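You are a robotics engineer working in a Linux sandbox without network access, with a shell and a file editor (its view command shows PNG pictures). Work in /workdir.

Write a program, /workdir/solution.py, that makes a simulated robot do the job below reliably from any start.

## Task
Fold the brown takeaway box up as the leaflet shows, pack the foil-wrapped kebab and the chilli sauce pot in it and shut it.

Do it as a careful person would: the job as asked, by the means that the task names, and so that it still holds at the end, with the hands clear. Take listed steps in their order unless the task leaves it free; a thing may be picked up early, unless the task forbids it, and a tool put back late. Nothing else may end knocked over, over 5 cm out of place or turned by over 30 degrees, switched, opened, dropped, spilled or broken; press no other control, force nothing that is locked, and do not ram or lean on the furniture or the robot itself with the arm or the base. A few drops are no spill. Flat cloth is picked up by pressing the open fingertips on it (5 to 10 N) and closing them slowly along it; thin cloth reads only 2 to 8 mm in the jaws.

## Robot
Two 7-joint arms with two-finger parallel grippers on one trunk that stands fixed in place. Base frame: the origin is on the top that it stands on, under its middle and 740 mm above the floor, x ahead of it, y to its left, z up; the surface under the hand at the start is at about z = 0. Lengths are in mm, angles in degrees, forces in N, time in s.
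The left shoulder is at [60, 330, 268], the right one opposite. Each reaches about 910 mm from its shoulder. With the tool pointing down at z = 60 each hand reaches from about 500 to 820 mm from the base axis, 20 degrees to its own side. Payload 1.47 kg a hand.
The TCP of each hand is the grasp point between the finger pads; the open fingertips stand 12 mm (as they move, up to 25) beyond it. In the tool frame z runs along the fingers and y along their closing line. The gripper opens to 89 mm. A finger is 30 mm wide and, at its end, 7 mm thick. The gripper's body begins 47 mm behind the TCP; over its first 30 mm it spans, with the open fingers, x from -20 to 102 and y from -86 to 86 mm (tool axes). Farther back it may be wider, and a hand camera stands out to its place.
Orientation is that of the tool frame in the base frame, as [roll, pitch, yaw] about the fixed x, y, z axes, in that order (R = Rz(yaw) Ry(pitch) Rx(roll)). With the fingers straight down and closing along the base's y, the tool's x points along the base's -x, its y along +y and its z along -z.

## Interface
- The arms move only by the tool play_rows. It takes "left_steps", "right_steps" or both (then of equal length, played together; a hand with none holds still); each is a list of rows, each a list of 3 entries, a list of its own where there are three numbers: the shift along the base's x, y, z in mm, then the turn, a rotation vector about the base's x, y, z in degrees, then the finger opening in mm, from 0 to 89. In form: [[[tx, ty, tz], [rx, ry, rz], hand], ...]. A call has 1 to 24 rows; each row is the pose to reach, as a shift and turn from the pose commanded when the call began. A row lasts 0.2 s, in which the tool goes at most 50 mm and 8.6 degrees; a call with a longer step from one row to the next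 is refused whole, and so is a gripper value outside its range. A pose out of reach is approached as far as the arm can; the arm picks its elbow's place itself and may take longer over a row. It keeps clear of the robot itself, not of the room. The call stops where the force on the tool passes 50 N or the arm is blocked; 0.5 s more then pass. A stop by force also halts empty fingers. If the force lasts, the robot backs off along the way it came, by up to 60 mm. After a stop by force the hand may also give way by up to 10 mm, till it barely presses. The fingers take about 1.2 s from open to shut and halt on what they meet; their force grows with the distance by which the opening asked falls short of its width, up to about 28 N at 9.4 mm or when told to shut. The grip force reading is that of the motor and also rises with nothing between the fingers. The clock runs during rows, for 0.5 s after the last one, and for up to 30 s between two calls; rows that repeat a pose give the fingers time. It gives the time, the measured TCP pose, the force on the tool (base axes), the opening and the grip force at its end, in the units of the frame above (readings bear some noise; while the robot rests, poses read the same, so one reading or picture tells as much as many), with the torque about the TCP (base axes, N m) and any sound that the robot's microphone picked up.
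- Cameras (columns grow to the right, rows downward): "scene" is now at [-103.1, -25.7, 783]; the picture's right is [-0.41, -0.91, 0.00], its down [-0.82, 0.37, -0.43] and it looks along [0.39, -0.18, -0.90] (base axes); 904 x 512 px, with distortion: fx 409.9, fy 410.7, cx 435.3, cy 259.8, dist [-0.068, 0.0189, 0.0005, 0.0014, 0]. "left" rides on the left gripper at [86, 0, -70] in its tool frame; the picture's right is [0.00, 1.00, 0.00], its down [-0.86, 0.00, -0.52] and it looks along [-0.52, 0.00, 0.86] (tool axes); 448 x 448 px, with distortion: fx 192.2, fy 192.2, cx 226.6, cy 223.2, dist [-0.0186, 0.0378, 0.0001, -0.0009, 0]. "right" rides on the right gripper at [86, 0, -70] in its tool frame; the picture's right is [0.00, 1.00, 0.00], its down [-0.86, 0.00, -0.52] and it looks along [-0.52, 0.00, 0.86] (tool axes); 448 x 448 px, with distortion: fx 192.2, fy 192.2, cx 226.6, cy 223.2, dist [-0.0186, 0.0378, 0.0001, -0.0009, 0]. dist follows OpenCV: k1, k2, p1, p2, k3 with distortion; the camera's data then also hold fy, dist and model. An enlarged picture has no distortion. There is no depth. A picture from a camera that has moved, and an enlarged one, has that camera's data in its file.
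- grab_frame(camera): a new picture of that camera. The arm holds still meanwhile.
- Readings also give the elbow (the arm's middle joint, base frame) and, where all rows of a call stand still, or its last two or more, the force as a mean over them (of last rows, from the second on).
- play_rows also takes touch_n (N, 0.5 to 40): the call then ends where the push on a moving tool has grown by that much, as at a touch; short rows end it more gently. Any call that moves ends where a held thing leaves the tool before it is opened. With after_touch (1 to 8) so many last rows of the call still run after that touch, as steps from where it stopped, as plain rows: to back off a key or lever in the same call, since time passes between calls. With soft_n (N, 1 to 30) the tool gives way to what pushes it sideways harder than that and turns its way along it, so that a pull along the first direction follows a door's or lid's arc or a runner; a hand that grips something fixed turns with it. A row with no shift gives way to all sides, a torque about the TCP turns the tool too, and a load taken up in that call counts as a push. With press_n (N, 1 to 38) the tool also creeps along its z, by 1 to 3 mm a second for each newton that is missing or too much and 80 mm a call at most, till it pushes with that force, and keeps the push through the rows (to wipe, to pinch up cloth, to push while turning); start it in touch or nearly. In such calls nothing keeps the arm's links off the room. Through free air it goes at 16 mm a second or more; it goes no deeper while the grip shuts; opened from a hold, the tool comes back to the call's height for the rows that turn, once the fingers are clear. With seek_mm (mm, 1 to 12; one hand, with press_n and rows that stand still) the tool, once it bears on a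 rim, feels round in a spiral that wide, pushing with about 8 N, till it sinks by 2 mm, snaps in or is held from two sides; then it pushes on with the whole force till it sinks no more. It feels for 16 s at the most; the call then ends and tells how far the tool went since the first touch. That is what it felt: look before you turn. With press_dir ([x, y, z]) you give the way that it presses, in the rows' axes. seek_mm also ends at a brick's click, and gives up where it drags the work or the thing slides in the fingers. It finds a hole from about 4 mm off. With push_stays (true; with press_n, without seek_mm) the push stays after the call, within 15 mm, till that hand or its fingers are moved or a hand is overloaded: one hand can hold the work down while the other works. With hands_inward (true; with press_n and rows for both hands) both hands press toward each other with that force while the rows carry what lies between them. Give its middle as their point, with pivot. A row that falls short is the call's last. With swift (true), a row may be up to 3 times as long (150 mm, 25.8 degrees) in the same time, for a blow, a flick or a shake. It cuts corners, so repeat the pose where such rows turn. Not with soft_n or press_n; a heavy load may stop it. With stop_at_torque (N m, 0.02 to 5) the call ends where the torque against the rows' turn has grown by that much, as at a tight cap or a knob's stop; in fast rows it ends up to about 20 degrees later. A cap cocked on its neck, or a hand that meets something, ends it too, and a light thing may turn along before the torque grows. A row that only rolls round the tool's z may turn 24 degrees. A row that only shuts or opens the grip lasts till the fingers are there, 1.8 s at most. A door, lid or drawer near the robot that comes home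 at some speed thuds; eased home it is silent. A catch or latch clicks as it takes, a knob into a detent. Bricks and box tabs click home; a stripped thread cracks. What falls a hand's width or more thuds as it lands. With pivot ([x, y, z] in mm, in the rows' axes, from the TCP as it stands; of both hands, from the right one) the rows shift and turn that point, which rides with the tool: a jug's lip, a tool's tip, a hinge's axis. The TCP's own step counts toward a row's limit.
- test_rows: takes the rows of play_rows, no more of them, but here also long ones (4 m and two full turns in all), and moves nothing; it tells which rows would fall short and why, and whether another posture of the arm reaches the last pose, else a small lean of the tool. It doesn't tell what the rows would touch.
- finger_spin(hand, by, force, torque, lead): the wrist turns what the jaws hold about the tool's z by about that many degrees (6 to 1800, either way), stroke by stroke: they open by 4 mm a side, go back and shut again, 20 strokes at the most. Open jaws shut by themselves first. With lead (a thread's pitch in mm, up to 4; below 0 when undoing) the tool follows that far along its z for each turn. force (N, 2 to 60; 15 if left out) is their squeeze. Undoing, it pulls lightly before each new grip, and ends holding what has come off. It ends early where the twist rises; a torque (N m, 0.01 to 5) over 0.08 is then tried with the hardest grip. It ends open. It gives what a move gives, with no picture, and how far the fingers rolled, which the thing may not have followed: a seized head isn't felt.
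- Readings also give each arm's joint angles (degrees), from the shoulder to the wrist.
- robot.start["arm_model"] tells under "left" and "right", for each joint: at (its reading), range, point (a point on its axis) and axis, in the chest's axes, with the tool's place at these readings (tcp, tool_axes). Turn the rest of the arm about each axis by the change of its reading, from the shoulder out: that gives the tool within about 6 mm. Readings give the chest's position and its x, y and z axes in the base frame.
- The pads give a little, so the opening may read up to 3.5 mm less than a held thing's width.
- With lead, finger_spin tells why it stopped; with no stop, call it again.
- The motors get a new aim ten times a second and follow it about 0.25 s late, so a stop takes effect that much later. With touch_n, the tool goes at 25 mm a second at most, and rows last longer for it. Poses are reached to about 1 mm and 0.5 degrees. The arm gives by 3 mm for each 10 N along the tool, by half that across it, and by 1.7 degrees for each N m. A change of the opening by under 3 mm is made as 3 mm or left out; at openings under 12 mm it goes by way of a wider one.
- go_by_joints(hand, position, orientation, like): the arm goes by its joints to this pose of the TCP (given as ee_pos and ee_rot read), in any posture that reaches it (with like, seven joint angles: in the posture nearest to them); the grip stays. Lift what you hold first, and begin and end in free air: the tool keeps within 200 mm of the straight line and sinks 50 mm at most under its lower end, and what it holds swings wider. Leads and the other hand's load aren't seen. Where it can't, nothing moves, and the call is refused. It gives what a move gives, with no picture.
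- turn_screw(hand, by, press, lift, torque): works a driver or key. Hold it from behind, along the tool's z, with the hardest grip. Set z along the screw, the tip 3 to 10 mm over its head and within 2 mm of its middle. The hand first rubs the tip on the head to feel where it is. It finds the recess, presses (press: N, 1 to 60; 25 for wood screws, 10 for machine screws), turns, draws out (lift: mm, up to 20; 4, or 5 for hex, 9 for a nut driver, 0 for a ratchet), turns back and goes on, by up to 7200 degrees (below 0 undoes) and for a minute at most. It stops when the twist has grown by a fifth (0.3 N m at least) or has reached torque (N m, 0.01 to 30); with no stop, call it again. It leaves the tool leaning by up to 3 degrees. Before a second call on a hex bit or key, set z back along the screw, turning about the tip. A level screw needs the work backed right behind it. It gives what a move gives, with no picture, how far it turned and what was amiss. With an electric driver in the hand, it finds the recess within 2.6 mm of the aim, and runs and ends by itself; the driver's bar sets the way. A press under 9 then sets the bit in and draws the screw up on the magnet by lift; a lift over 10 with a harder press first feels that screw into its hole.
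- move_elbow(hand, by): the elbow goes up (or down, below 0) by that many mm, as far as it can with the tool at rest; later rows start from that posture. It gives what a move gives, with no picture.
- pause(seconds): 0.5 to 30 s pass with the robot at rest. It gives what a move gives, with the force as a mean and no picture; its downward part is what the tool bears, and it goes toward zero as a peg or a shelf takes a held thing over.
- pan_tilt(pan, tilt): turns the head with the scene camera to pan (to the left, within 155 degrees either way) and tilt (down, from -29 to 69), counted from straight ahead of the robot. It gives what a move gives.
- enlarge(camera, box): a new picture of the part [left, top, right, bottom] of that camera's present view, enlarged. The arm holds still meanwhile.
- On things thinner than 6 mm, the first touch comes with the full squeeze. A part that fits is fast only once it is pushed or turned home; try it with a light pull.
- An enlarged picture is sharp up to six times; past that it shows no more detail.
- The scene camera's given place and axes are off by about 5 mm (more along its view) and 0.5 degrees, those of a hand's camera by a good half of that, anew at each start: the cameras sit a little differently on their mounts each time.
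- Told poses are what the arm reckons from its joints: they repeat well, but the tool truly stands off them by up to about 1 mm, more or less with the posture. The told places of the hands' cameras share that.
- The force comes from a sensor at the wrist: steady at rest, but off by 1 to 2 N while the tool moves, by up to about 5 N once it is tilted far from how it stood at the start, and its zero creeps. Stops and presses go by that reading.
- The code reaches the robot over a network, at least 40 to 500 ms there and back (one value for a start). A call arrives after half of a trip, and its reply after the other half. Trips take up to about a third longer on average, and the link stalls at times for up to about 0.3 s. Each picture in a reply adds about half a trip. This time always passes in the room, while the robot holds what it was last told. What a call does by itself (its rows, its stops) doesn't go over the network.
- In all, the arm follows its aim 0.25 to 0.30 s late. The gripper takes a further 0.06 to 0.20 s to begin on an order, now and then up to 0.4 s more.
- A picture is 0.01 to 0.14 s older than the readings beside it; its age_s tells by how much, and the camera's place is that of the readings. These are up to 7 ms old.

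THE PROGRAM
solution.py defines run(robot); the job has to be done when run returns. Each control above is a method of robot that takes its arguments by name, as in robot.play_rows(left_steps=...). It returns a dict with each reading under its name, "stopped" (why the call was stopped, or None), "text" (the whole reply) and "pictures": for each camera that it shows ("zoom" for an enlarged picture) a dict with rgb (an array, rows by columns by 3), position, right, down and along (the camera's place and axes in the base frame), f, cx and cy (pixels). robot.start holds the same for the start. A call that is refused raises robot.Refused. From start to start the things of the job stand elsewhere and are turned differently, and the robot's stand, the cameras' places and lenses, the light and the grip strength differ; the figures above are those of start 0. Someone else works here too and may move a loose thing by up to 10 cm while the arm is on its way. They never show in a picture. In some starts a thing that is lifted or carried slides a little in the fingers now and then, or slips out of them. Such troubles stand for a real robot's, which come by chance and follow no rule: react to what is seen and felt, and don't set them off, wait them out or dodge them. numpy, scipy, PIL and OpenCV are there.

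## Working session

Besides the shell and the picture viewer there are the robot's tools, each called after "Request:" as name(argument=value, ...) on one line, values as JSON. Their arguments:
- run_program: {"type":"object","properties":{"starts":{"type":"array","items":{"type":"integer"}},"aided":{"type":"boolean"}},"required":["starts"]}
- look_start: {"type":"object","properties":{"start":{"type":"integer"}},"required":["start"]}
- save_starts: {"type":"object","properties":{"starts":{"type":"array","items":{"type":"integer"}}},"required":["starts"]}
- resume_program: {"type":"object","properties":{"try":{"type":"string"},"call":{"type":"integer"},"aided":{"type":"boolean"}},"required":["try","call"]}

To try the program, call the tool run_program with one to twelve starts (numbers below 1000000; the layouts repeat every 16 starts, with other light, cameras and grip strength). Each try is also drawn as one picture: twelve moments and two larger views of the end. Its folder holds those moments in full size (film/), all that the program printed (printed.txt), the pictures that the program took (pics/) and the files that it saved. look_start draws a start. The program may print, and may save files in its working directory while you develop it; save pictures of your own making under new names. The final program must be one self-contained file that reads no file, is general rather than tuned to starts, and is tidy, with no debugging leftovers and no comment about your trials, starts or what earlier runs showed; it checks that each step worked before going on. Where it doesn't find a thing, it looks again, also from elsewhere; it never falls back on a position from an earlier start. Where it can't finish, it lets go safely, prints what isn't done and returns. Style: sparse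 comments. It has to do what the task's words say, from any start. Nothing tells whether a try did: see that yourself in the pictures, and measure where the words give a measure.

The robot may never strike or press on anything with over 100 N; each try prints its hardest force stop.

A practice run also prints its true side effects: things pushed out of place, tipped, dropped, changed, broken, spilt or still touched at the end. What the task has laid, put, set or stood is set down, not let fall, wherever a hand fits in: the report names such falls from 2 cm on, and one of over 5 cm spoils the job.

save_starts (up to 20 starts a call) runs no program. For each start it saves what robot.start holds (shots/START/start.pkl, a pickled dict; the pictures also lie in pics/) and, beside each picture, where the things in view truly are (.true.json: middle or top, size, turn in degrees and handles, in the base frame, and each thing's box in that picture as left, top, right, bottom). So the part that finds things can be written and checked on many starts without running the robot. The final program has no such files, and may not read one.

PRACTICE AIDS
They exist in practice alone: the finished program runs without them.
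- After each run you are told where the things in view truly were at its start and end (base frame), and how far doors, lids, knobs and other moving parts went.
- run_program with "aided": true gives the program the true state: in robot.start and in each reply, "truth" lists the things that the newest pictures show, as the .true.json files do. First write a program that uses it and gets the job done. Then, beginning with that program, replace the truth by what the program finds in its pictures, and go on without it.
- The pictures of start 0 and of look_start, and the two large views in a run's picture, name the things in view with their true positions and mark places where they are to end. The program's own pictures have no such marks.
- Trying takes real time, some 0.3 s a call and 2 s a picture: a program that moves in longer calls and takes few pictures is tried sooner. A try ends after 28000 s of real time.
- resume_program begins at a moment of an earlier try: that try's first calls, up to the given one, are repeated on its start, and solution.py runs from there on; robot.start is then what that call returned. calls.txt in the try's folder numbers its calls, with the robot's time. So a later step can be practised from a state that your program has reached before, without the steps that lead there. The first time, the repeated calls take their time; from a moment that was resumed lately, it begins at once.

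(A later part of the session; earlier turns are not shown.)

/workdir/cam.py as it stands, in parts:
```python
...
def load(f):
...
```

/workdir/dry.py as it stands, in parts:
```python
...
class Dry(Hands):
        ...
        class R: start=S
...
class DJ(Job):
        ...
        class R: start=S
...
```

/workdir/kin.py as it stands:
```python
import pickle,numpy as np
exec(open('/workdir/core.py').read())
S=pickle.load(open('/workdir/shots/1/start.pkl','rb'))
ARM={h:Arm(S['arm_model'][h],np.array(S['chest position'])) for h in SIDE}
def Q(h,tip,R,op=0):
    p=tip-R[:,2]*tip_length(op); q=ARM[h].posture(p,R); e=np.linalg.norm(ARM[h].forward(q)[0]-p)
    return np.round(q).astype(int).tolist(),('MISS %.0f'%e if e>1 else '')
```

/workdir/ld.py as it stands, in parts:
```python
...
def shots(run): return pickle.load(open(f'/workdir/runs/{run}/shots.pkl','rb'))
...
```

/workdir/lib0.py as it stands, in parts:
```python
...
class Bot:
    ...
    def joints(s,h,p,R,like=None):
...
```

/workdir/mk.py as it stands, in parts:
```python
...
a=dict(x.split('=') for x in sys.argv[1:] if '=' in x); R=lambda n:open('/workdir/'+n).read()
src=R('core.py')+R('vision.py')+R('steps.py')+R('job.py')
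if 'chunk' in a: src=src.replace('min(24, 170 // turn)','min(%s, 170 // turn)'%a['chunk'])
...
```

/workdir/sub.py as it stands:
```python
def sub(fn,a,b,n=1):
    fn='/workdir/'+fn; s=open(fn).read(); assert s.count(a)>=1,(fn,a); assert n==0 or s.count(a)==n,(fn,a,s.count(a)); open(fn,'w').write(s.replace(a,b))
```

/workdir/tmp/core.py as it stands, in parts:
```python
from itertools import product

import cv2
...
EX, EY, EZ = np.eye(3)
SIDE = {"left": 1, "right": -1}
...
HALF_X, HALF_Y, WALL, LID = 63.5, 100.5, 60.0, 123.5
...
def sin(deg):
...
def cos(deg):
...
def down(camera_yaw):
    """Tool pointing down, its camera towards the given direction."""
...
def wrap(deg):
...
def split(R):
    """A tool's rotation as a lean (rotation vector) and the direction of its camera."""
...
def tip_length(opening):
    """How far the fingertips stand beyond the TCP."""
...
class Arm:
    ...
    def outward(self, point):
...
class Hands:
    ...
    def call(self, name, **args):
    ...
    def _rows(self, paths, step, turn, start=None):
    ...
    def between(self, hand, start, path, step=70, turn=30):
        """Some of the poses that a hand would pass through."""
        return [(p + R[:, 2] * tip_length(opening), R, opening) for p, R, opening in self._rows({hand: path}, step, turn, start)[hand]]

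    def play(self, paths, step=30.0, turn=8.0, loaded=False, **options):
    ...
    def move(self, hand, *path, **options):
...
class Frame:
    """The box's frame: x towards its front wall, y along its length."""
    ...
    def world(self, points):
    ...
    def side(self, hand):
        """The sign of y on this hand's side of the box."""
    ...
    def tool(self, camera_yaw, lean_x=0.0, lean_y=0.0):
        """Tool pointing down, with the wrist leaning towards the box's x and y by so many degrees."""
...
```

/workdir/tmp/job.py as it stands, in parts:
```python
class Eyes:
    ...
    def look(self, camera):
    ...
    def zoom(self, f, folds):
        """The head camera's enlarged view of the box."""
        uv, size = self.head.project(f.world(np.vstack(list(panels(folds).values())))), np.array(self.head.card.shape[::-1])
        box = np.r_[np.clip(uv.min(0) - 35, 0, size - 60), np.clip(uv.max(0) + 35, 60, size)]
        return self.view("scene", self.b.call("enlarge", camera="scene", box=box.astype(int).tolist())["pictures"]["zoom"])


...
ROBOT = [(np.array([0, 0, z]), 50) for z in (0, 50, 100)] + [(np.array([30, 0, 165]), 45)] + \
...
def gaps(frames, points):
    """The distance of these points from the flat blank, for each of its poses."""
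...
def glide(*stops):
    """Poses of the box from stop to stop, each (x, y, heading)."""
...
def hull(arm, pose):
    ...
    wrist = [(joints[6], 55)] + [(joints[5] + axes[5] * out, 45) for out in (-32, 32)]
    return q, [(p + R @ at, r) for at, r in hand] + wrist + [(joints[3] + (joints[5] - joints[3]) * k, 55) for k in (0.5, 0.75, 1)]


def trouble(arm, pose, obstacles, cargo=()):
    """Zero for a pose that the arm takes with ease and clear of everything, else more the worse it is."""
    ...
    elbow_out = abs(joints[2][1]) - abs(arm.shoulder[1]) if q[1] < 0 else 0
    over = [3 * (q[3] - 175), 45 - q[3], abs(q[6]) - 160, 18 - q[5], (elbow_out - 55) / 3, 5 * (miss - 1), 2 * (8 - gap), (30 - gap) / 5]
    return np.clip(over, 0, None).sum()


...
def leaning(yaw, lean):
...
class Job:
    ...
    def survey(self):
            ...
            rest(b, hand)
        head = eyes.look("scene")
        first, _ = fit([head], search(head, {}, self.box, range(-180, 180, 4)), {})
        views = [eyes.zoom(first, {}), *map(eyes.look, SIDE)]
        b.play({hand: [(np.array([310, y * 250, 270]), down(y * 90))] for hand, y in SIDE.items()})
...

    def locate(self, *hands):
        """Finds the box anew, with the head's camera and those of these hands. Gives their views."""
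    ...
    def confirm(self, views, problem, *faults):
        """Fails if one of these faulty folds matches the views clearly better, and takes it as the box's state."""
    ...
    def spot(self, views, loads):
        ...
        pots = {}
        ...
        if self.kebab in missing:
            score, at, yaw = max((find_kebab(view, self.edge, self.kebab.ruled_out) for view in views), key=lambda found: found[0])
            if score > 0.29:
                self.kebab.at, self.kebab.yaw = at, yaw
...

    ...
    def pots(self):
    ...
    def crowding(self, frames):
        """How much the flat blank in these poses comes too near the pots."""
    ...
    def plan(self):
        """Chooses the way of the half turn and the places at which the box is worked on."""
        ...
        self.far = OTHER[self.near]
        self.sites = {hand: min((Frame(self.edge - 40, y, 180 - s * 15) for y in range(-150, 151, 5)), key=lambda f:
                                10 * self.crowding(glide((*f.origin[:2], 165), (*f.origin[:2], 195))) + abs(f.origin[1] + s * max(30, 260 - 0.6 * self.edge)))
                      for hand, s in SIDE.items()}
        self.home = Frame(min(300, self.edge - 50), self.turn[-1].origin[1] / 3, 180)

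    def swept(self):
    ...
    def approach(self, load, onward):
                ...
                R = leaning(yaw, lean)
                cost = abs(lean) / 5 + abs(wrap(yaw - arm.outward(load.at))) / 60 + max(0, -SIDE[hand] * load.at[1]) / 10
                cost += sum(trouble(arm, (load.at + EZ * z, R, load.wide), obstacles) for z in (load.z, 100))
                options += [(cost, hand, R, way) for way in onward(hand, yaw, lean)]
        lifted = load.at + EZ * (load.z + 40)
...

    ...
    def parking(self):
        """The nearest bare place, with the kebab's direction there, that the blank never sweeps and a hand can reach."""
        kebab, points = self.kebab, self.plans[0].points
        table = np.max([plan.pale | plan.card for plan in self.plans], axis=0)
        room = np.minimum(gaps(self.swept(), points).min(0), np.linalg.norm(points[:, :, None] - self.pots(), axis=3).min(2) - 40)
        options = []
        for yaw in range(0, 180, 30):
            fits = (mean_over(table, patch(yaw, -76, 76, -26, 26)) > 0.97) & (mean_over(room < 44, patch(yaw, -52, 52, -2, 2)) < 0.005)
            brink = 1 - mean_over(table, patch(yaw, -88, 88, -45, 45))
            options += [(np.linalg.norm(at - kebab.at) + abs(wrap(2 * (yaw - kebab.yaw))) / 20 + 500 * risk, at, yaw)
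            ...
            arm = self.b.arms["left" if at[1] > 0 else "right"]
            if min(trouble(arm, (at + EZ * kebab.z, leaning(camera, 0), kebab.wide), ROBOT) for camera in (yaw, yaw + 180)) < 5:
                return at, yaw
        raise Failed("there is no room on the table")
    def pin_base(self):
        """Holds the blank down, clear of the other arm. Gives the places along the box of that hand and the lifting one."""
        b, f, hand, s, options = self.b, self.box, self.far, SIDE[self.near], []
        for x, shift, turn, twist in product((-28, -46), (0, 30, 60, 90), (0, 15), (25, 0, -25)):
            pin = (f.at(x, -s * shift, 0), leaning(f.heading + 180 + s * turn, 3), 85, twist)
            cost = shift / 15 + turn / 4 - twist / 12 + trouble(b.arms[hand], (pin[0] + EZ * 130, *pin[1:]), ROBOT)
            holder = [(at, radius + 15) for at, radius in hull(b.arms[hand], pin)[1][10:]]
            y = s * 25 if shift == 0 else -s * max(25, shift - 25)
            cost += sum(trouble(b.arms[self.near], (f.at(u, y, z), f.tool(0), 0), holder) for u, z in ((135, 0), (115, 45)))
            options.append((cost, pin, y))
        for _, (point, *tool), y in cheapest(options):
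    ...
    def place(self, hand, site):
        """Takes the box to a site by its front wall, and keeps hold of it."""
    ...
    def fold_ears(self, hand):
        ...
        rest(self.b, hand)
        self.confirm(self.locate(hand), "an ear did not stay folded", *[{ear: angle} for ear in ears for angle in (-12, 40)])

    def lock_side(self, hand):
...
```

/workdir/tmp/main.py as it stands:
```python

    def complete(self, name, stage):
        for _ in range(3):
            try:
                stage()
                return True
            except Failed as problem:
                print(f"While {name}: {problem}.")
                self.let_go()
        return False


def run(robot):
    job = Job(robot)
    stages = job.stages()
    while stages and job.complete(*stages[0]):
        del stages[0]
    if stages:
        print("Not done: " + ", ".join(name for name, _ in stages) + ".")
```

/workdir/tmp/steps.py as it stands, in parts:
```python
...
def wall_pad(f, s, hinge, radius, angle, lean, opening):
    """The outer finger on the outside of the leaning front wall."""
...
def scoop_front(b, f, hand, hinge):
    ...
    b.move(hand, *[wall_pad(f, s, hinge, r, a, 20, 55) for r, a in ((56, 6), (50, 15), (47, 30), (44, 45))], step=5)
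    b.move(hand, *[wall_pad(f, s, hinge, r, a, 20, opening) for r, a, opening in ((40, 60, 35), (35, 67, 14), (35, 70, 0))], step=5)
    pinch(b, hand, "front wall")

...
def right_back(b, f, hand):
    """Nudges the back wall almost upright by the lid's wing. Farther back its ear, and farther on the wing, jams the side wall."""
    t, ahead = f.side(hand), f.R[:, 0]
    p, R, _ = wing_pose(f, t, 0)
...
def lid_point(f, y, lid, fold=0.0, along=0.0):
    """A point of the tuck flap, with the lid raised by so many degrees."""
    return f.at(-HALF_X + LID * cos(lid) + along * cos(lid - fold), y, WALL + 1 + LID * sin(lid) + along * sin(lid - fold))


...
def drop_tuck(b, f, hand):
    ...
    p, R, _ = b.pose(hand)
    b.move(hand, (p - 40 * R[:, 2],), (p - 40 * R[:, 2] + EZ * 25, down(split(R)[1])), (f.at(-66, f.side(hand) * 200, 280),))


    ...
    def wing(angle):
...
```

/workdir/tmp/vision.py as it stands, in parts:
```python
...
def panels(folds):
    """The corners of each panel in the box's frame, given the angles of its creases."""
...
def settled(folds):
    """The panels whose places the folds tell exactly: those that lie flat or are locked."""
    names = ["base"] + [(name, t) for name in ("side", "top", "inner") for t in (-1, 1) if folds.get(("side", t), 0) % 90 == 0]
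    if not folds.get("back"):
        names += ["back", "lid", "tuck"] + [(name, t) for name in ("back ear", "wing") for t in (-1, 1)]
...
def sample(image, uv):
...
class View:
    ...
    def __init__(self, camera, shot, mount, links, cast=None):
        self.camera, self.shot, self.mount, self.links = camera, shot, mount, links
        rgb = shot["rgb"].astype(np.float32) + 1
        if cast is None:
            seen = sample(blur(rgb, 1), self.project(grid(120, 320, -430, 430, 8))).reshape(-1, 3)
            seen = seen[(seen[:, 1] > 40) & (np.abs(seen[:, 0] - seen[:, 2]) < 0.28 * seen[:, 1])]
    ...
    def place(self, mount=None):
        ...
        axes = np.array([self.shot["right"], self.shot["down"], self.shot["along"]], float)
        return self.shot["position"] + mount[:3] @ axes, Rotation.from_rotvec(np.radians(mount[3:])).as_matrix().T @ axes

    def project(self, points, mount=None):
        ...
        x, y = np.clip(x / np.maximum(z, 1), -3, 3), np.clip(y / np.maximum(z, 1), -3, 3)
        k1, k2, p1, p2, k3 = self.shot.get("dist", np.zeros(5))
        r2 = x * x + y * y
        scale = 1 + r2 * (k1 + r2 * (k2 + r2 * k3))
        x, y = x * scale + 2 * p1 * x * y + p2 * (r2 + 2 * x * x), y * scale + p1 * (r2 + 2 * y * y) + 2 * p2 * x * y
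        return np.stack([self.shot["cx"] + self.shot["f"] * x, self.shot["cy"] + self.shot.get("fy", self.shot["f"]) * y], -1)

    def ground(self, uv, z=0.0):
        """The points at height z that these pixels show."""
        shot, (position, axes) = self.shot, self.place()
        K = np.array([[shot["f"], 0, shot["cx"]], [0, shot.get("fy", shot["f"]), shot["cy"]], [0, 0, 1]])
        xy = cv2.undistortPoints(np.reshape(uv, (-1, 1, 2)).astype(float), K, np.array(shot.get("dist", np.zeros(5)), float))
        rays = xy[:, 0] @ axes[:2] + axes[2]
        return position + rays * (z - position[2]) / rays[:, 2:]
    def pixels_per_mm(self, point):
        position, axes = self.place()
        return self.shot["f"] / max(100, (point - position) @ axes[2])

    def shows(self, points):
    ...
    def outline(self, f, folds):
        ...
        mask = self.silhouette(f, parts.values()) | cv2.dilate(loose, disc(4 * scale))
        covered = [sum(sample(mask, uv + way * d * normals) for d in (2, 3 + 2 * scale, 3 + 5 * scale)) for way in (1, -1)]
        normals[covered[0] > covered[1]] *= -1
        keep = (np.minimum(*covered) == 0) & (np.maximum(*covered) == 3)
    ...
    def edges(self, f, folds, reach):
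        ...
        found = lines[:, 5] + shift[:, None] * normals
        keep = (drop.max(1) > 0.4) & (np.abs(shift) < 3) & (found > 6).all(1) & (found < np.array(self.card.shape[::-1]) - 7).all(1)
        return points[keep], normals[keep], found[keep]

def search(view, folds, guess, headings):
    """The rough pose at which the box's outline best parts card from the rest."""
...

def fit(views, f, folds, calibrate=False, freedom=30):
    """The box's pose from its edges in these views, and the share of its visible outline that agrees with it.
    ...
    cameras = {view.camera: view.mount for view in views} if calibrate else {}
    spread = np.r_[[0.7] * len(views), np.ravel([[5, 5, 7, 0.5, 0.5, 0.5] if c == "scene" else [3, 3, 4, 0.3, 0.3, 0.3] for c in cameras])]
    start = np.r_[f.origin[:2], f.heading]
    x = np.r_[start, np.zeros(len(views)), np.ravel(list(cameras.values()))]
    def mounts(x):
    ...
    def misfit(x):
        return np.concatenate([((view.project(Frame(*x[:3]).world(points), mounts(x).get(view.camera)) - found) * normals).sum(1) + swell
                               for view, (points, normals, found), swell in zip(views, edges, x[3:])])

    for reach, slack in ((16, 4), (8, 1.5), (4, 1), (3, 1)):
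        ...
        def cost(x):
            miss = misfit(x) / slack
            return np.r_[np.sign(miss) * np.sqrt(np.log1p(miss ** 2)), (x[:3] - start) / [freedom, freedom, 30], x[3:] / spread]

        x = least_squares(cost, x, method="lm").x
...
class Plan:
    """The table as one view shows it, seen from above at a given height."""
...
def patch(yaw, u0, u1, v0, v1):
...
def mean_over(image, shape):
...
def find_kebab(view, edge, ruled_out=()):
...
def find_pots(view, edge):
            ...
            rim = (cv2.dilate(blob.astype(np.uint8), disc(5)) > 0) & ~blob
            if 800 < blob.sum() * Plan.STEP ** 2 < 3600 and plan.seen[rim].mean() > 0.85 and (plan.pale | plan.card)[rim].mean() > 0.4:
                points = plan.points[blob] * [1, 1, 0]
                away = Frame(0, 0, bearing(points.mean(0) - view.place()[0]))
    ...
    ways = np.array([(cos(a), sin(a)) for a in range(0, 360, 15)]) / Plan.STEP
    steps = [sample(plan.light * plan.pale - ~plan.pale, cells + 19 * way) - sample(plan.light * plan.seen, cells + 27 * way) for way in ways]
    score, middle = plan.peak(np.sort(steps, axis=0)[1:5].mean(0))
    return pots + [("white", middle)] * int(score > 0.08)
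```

```bash
cd /workdir && python3 dry.py 0,13 > tmp/dry_before.txt 2>&1; cat > tmp/tidy1.py <<'EOF'
import sys; sys.path.insert(0,'/workdir')
from sub import sub
sub('core.py','''from itertools import product
''','''"""Folds the takeaway box, packs the kebab and the chilli sauce pot in it and shuts it. Units: mm, degrees, N."""
from itertools import product
''')
sub('core.py','''        return [(p + R[:, 2] * tip_length(opening), R, opening) for p, R, opening in self._rows({hand: path}, step, turn, start)[hand]]
''','''        rows = self._rows({hand: path}, step, turn, start)[hand]
        return [(p + R[:, 2] * tip_length(opening), R, opening) for p, R, opening in rows]
''')
sub('vision.py','''    names = ["base"] + [(name, t) for name in ("side", "top", "inner") for t in (-1, 1) if folds.get(("side", t), 0) % 90 == 0]
''','''    ends = [t for t in (-1, 1) if folds.get(("side", t), 0) % 90 == 0]
    names = ["base", *product(("side", "top", "inner"), ends)]
''')
sub('vision.py','''        x, y = x * scale + 2 * p1 * x * y + p2 * (r2 + 2 * x * x), y * scale + p1 * (r2 + 2 * y * y) + 2 * p2 * x * y
        return np.stack([self.shot["cx"] + self.shot["f"] * x, self.shot["cy"] + self.shot.get("fy", self.shot["f"]) * y], -1)
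''','''        x, y = x * scale + 2 * p1 * x * y + p2 * (r2 + 2 * x * x), y * scale + p1 * (r2 + 2 * y * y) + 2 * p2 * x * y
        return np.stack([x, y], -1) * self.focal + self.centre
''')
sub('vision.py','''        k1, k2, p1, p2, k3 = self.shot.get("dist", np.zeros(5))
''','''        k1, k2, p1, p2, k3 = self.distortion
''')
sub('vision.py','''        shot, (position, axes) = self.shot, self.place()
        K = np.array([[shot["f"], 0, shot["cx"]], [0, shot.get("fy", shot["f"]), shot["cy"]], [0, 0, 1]])
        xy = cv2.undistortPoints(np.reshape(uv, (-1, 1, 2)).astype(float), K, np.array(shot.get("dist", np.zeros(5)), float))
''','''        position, axes = self.place()
        xy = cv2.undistortPoints((np.reshape(uv, (-1, 1, 2)) - self.centre) / self.focal, np.eye(3), self.distortion)
''')
sub('vision.py','''        self.camera, self.shot, self.mount, self.links = camera, shot, mount, links
''','''        self.camera, self.shot, self.mount, self.links = camera, shot, mount, links
        self.focal, self.centre = np.array([[shot["f"], shot.get("fy", shot["f"])], [shot["cx"], shot["cy"]]], float)
        self.distortion = np.array(shot.get("dist", np.zeros(5)), float)
''')
sub('vision.py','''        return self.shot["position"] + mount[:3] @ axes, Rotation.from_rotvec(np.radians(mount[3:])).as_matrix().T @ axes
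''','''        turn = Rotation.from_rotvec(np.radians(mount[3:])).as_matrix()
        return self.shot["position"] + mount[:3] @ axes, turn.T @ axes
''')
sub('vision.py','''        covered = [sum(sample(mask, uv + way * d * normals) for d in (2, 3 + 2 * scale, 3 + 5 * scale)) for way in (1, -1)]
''','''        depths = (2, 3 + 2 * scale, 3 + 5 * scale)
        covered = [sum(sample(mask, uv + way * depth * normals) for depth in depths) for way in (1, -1)]
''')
sub('vision.py','''        keep = (drop.max(1) > 0.4) & (np.abs(shift) < 3) & (found > 6).all(1) & (found < np.array(self.card.shape[::-1]) - 7).all(1)
''','''        in_picture = ((found > 6) & (found < np.array(self.card.shape[::-1]) - 7)).all(1)
        keep = (drop.max(1) > 0.4) & (np.abs(shift) < 3) & in_picture
''')
sub('vision.py','''    spread = np.r_[[0.7] * len(views), np.ravel([[5, 5, 7, 0.5, 0.5, 0.5] if c == "scene" else [3, 3, 4, 0.3, 0.3, 0.3] for c in cameras])]
''','''    play = [[5, 5, 7, 0.5, 0.5, 0.5] if camera == "scene" else [3, 3, 4, 0.3, 0.3, 0.3] for camera in cameras]
    spread = np.r_[freedom, freedom, 30, [0.7] * len(views), np.ravel(play)]
''')
sub('vision.py','''        return np.concatenate([((view.project(Frame(*x[:3]).world(points), mounts(x).get(view.camera)) - found) * normals).sum(1) + swell
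                               for view, (points, normals, found), swell in zip(views, edges, x[3:])])
''','''        box, misses = Frame(*x[:3]), []
        for view, (points, normals, found), swell in zip(views, edges, x[3:]):
            uv = view.project(box.world(points), mounts(x).get(view.camera))
            misses.append(((uv - found) * normals).sum(1) + swell)
        return np.concatenate(misses)
''')
sub('vision.py','''            return np.r_[np.sign(miss) * np.sqrt(np.log1p(miss ** 2)), (x[:3] - start) / [freedom, freedom, 30], x[3:] / spread]
''','''            return np.r_[np.sign(miss) * np.sqrt(np.log1p(miss ** 2)), np.r_[x[:3] - start, x[3:]] / spread]
''')
sub('vision.py','def fit(views, f, folds, calibrate=False, freedom=30):','def fit(views, f, folds, calibrate=False):')
sub('vision.py','np.r_[freedom, freedom, 30, [0.7]','np.r_[30, 30, 30, [0.7]')
sub('vision.py','''            if 800 < blob.sum() * Plan.STEP ** 2 < 3600 and plan.seen[rim].mean() > 0.85 and (plan.pale | plan.card)[rim].mean() > 0.4:
''','''            stands_free = plan.seen[rim].mean() > 0.85 and (plan.pale | plan.card)[rim].mean() > 0.4
            if stands_free and 800 < blob.sum() * Plan.STEP ** 2 < 3600:
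''')
sub('vision.py','''    steps = [sample(plan.light * plan.pale - ~plan.pale, cells + 19 * way) - sample(plan.light * plan.seen, cells + 27 * way) for way in ways]
''','''    lid, around = plan.light * plan.pale - ~plan.pale, plan.light * plan.seen
    steps = [sample(lid, cells + 19 * way) - sample(around, cells + 27 * way) for way in ways]
''')
sub('steps.py','''    b.move(hand, *[wall_pad(f, s, hinge, r, a, 20, opening) for r, a, opening in ((40, 60, 35), (35, 67, 14), (35, 70, 0))], step=5)
''','''    closing = ((40, 60, 35), (35, 67, 14), (35, 70, 0))
    b.move(hand, *[wall_pad(f, s, hinge, r, a, 20, opening) for r, a, opening in closing], step=5)
''')
sub('steps.py','''    """Nudges the back wall almost upright by the lid's wing. Farther back its ear, and farther on the wing, jams the side wall."""
''','''    """Nudges the back wall almost upright by the lid's wing: leaning either way, it would jam the side wall."""
''')
sub('steps.py','''    return f.at(-HALF_X + LID * cos(lid) + along * cos(lid - fold), y, WALL + 1 + LID * sin(lid) + along * sin(lid - fold))
''','''    x, z = LID * cos(lid) + along * cos(lid - fold), LID * sin(lid) + along * sin(lid - fold)
    return f.at(x - HALF_X, y, z + WALL + 1)
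''')
sub('steps.py','''    b.move(hand, (p - 40 * R[:, 2],), (p - 40 * R[:, 2] + EZ * 25, down(split(R)[1])), (f.at(-66, f.side(hand) * 200, 280),))
''','''    free = p - 40 * R[:, 2]
    b.move(hand, (free,), (free + EZ * 25, down(split(R)[1])), (f.at(-66, f.side(hand) * 200, 280),))
''')
sub('job.py','''        uv, size = self.head.project(f.world(np.vstack(list(panels(folds).values())))), np.array(self.head.card.shape[::-1])
''','''        uv = self.head.project(f.world(np.vstack(list(panels(folds).values()))))
        size = np.array(self.head.card.shape[::-1])
''')
sub('job.py','''        return self.view("scene", self.b.call("enlarge", camera="scene", box=box.astype(int).tolist())["pictures"]["zoom"])
''','''        reply = self.b.call("enlarge", camera="scene", box=box.astype(int).tolist())
        return self.view("scene", reply["pictures"]["zoom"])
''')
sub('job.py','''    return q, [(p + R @ at, r) for at, r in hand] + wrist + [(joints[3] + (joints[5] - joints[3]) * k, 55) for k in (0.5, 0.75, 1)]
''','''    forearm = [(joints[3] + (joints[5] - joints[3]) * k, 55) for k in (0.5, 0.75, 1)]
    return q, [(p + R @ at, r) for at, r in hand] + wrist + forearm
''')
sub('job.py','''    over = [3 * (q[3] - 175), 45 - q[3], abs(q[6]) - 160, 18 - q[5], (elbow_out - 55) / 3, 5 * (miss - 1), 2 * (8 - gap), (30 - gap) / 5]
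    return np.clip(over, 0, None).sum()
''','''    strain = [3 * (q[3] - 175), 45 - q[3], abs(q[6]) - 160, 18 - q[5], 5 * (miss - 1)]
    nearness = [(elbow_out - 55) / 3, 2 * (8 - gap), (30 - gap) / 5]
    return np.clip(strain + nearness, 0, None).sum()
''')
sub('job.py','''                head = eyes.look("scene")
                guess, _ = fit([head], search(head, self.folds, self.box, self.box.heading + np.arange(-span, span, 4)), self.folds)
''','''                head, headings = eyes.look("scene"), self.box.heading + np.arange(-span, span, 4)
                guess, _ = fit([head], search(head, self.folds, self.box, headings), self.folds)
''')
sub('job.py','''            score, at, yaw = max((find_kebab(view, self.edge, self.kebab.ruled_out) for view in views), key=lambda found: found[0])
''','''            matches = [find_kebab(view, self.edge, self.kebab.ruled_out) for view in views]
            score, at, yaw = max(matches, key=lambda found: found[0])
''')
sub('job.py','''        self.sites = {hand: min((Frame(self.edge - 40, y, 180 - s * 15) for y in range(-150, 151, 5)), key=lambda f:
                                10 * self.crowding(glide((*f.origin[:2], 165), (*f.origin[:2], 195))) + abs(f.origin[1] + s * max(30, 260 - 0.6 * self.edge)))
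                      for hand, s in SIDE.items()}
        self.home = Frame(min(300, self.edge - 50), self.turn[-1].origin[1] / 3, 180)
''','''        self.sites = {hand: self.site(s) for hand, s in SIDE.items()}
        self.home = Frame(min(300, self.edge - 50), self.turn[-1].origin[1] / 3, 180)

    def site(self, s):
        """The box's pose for work on its end on this side, with that side wall over the table's edge."""
        x, best = self.edge - 40, -s * max(30, 260 - 0.6 * self.edge)
        y = min(range(-150, 151, 5), key=lambda y: 10 * self.crowding(glide((x, y, 165), (x, y, 195))) + abs(y - best))
        return Frame(x, y, 180 - s * 15)
''')
sub('job.py','''                cost = abs(lean) / 5 + abs(wrap(yaw - arm.outward(load.at))) / 60 + max(0, -SIDE[hand] * load.at[1]) / 10
''','''                cost = abs(lean) / 5 + abs(wrap(yaw - arm.outward(load.at))) / 60
                cost += max(0, -SIDE[hand] * load.at[1]) / 10
''')
sub('job.py','''        """The nearest bare place, with the kebab's direction there, that the blank never sweeps and a hand can reach."""
''','''        """The nearest bare place, and the kebab's direction there, that the blank spares and a hand can reach."""
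''')
sub('job.py','''        room = np.minimum(gaps(self.swept(), points).min(0), np.linalg.norm(points[:, :, None] - self.pots(), axis=3).min(2) - 40)
        options = []
''','''        from_pots = np.linalg.norm(points[:, :, None] - self.pots(), axis=3).min(2)
        cramped, options = np.minimum(gaps(self.swept(), points).min(0), from_pots - 40) < 44, []
''')
sub('job.py','''            fits = (mean_over(table, patch(yaw, -76, 76, -26, 26)) > 0.97) & (mean_over(room < 44, patch(yaw, -52, 52, -2, 2)) < 0.005)
''','''            fits = mean_over(table, patch(yaw, -76, 76, -26, 26)) > 0.97
            fits &= mean_over(cramped, patch(yaw, -52, 52, -2, 2)) < 0.005
''')
sub('job.py','''            if min(trouble(arm, (at + EZ * kebab.z, leaning(camera, 0), kebab.wide), ROBOT) for camera in (yaw, yaw + 180)) < 5:
''','''            grips = [(at + EZ * kebab.z, leaning(camera, 0), kebab.wide) for camera in (yaw, yaw + 180)]
            if min(trouble(arm, pose, ROBOT) for pose in grips) < 5:
''')
sub('job.py','''        """Holds the blank down, clear of the other arm. Gives the places along the box of that hand and the lifting one."""
''','''        """Holds the blank down, clear of the other arm. Gives that point, and where to lift the front wall."""
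''')
sub('job.py','''            cost += sum(trouble(b.arms[self.near], (f.at(u, y, z), f.tool(0), 0), holder) for u, z in ((135, 0), (115, 45)))
''','''            for u, z in ((135, 0), (115, 45)):
                cost += trouble(b.arms[self.near], (f.at(u, y, z), f.tool(0), 0), holder)
''')
sub('job.py','''            cost = shift / 15 + turn / 4 - twist / 12 + trouble(b.arms[hand], (pin[0] + EZ * 130, *pin[1:]), ROBOT)
''','''            cost = shift / 15 + turn / 4 - twist / 12 + trouble(b.arms[hand], (pin[0] + EZ * 130, *pin[1:]), ROBOT)
''')
sub('job.py','''        self.confirm(self.locate(hand), "an ear did not stay folded", *[{ear: angle} for ear in ears for angle in (-12, 40)])
''','''        faults = [{ear: angle} for ear in ears for angle in (-12, 40)]
        self.confirm(self.locate(hand), "an ear did not stay folded", *faults)
''')
EOF
python3 tmp/tidy1.py && awk 'length>120{print FILENAME":"FNR": "$0}' core.py vision.py steps.py job.py main.py; python3 dry.py 0,13 > tmp/dry_after.txt 2>&1; diff tmp/dry_before.txt tmp/dry_after.txt && echo same; tail -5 tmp/dry_after.txt; cat dry.py | head -60
```

```text
same
      1 rest r | elbow 75
      1 line_up l | J4min 33
      1 bring l | J4min 39
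      1 raise_front r | elbow 91, robot -5
      10 bring l | elbow 72
# dry run of the whole job, without physics: python3 dry.py LAYOUT [verbose]
import sys,pickle
exec(open('/workdir/kin.py').read())
for n in ('vision','steps','job'): exec(open(f'/workdir/{n}.py').read())
LAY={0:((226,-112,22),(216,-458,-158),(33,112)),8:((217,-112,-32),(285,-443,137),(171,158)),9:((265,-114,-20),(183,-478,14),(158,138)),12:((203,-92,-28),(189,-533,73),(164,214)),
1:((207,136,1),(280,-190,116),(213,473)),2:((210,133,20),(185,-164,165),(166,462)),3:((223,172,13),(234,-106,-3),(191,482)),4:((233,170,-25),(200,-164,83),(187,456)),5:((240,123,-9),(324,-135,-71),(198,460)),
6:((246,185,7),(240,-250,29),(159,508)),7:((222,207,9),(171,-240,-18),(156,563)),10:((217,190,-19),(193,-187,-135),(194,546)),11:((236,120,-4),(113,-177,54),(221,621)),14:((227,124,-27),(92,-166,-64),(281,561)),
13:((159,113,-9),(184,-204,149),(178,561)),15:((184,177,8),(247,-222,56),(235,566))}
class Dry(Hands):
    def __init__(s):
        class R: start=S
        super().__init__(R); s.last=dict(S); s.log={}; s.qs={}; s.qq={}
        for h in SIDE: s.last[h+'_contact_force']=[0,0,0]
    def measured(s,h): return s.aim[h] if hasattr(s,'aim') else super().measured(h)
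    def width(s,h): return s.opening[h]+4.8
    def force(s,h): s.k=getattr(s,'k',0)+1; return np.array([9.,0,0])*(s.k%2==0)
    def touch(s,h,by,*a,**k): s.shift(h,np.asarray(by)*.55); return True
    def note(s,h,q):
        import inspect
        st=[f.function for f in inspect.stack(0)]; name=next(n for n in st[2:] if n not in('call','play','move','shift','touch','press','leave','swing','grip','hold','pinch','<lambda>'))
        tcp,R,J,_=ARM[h].forward(q); s.qs[h]=(tcp,R,J); s.qq[h]=q
        balls=lambda tcp,R,J:[(tcp+R@a,r) for a,r in (((0,0,0),20),((0,40,-45),25),((0,-40,-45),25),((0,0,-80),45),((0,0,-135),48),((80,0,-65),28))]+[(J[3]+(J[5]-J[3])*k,52) for k in(.4,.7,1)]+[(J[6],52)]
        B=balls(tcp,R,J); gap=lambda O:min(np.linalg.norm(a-b)-r-t for a,r in B for b,t in O)
        v=[q[3],-q[3],abs(q[6]),-q[5],abs(J[2][1])-330 if q[1]<0 else 0,-gap(ROBOT),-gap(balls(*s.qs[OTHER[h]])) if OTHER[h] in s.qs else -99,max(abs(b[1])+r for b,r in B)]
        key=(s.stage,name,h[0]); s.log[key]=np.maximum(s.log.get(key,v),v)
    def call(s,name,**k):
        if name=='go_by_joints':
            h=k['hand']; q0=s.qq.get(h,ARM[h].posture(*s.aim[h],0)); q1=np.array(k['like'])
            for a in np.linspace(0,1,9)[1:]: s.note(h,q0+(q1-q0)*a)
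            s.aim[h]=(np.array(k['position']),Rotation.from_euler('xyz',k['orientation'],degrees=True).as_matrix())
        if name=='play_rows':
            for h in SIDE:
                rows=k.get(h+'_steps',[])
                for i,(t,r,g) in enumerate(rows):
                    assert np.linalg.norm(np.array(t)-(rows[i-1][0] if i else 0))<=50
                    if i%2==0 or i==len(rows)-1: s.note(h,ARM[h].posture(s.aim[h][0]+t,Rotation.from_rotvec(np.radians(r)).as_matrix()@s.aim[h][1],s.qq[h][2] if h in s.qq else 0))
        return dict(stopped=None,text='every row is in reach')
class DJ(Job):
    def __init__(s,n):
        class R: start=S
        super().__init__(R); s.b=Dry(); box,k,c=LAY[n]; s.box=Frame(*box); s.kebab.at=np.array([*k[:2],0.]); s.kebab.yaw=k[2]; s.pot.at=np.array([*c,0.])
        A=n in(0,8,9,12); o=50*(n in(13,15)); s.edge=385-o
        s.others={x:np.array([x-o,190 if A else 490-o,0.]) for x in (285,85)}
        class P: pass
        p=P(); p.points=grid(-40,s.edge-4,-740,740,2.5); y=p.points[...,1]; p.pale=p.card=(y>(-750 if A else -450-o))&(y<(450 if A else 750-o)); s.plans=[p]
        class E:
            bias=np.zeros(3)
            def look(s,c): return None
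        s.eyes=E()
        for h in SIDE: s.b.aim[h]=(np.array([360,SIDE[h]*345,312.]),down(0))
    def locate(s,*a,**k): return [None]
    def confirm(s,*a): pass
    def in_box(s,v,l): return np.linalg.norm(l.at-s.box.origin)<80
    def angle(s,*a,**k): return 90
    def spot(s,v,l): return []
    def approach(s,load,onward):
        h,way=super().approach(load,onward); l,y=split(s.b.pose(h)[1]); print('  ',load.name[:5],h,'%.0f lean %.0f'%(y,np.cross(l,EZ)@[cos(y),sin(y),0]),'cost %.0f'%sum(trouble(s.b.arms[h],(load.at+EZ*z,s.b.pose(h)[1],load.wide),s.obstacles(load)) for z in (load.z,100)),'to',np.round(way[-1][0]).tolist()); return h,way
    def pin_base(s):
        return super().pin_base()
if __name__=='__main__':
```

```bash
cd /workdir && cat ld.py; cat > tmp/eq.py <<'EOF'
import pickle, numpy as np, cv2
def mod(d):
    g={}
    for n in ('core','vision','steps','job'): exec(open(f'{d}/{n}.py').read(),g)
    return g
A,B=mod('/workdir/bak10'),mod('/workdir')
S=pickle.load(open('/workdir/runs/068_start25/shots.pkl','rb'))
def V(g,d):
    sh=dict(d['shot']); sh['rgb']=cv2.imdecode(sh['rgb'],1)
    return g['View'](d['camera'],sh,d['mount'].copy(),d['links'],d['cast'])
worst=0
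for d in S[::5]:
    r=[]
    for g in (A,B):
        v=V(g,d); f=g['Frame'](*d['guess']); 
        try:
            o,sh=g['fit']([v],f,d['folds'],calibrate=d['stage']==0)
            x=[*o.origin[:2],o.heading,sh,*g['likeness']([v],f,[d['folds']])/1000,*[c for _,p in g['find_pots'](v,385) for c in p],*v.ground([[100,120]])[0]]
        except Exception as e: x=[0]; print(e)
        r.append(np.array(x))
    worst=max(worst,np.abs(r[0]-r[1]).max())
print(len(S),worst)
EOF
python3 tmp/eq.py
```

```text
import pickle,sys,glob
exec(open('/workdir/kin.py').read())
for n in ('vision','steps','job'): exec(open(f'/workdir/{n}.py').read())
def shots(run): return pickle.load(open(f'/workdir/runs/{run}/shots.pkl','rb'))
def V(d):
    sh=dict(d['shot']); sh['rgb']=cv2.imdecode(sh['rgb'],1)
    return View(d['camera'],sh,d['mount'].copy(),d['links'],d['cast'])
def save(name,ims,cols=3,h=448):
    ims=[np.clip(i,0,255).astype(np.uint8) for i in ims]; ims=[np.dstack([i]*3) if i.ndim==2 else i for i in ims]
    ims=[cv2.resize(i,(int(i.shape[1]*h/i.shape[0]),h),interpolation=cv2.INTER_AREA) for i in ims]
    rows=[np.hstack(ims[i:i+cols]) for i in range(0,len(ims),cols)]; w=max(r.shape[1] for r in rows)
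    cv2.imwrite('/workdir/tmp/'+name+'.png',np.vstack([np.pad(r,((0,0),(0,w-r.shape[1]),(0,0))) for r in rows])[...,::-1])
def fixfolds(fo):
    fo=dict(fo)
    for t in(-1,1):
        if ('ears',t) in fo: fo['front ear',t]=fo['back ear',t]=fo.pop(('ears',t))
    return fo
def groups(run):
    G=[]
    for d in shots(run):
        d['folds']=fixfolds(d['folds'])
        if d['camera']=='scene' and 'dist' not in d['shot']: G.append([d])
        elif G and d['camera']!='scene' and d['n']==G[-1][-1]['n']+1: G[-1].append(d)
    return G
76 1.1368683772161603e-13
```

```bash
cd /workdir && ./mk.py && grep -n "^BEGIN\|^STOP" solution.py
```

```text
1664:STOP=99999;TRIES=3
1665:BEGIN=0;END=99;CHEAT=0;DUMP=1;VERB=0;FIRST=0;STATE=''
```

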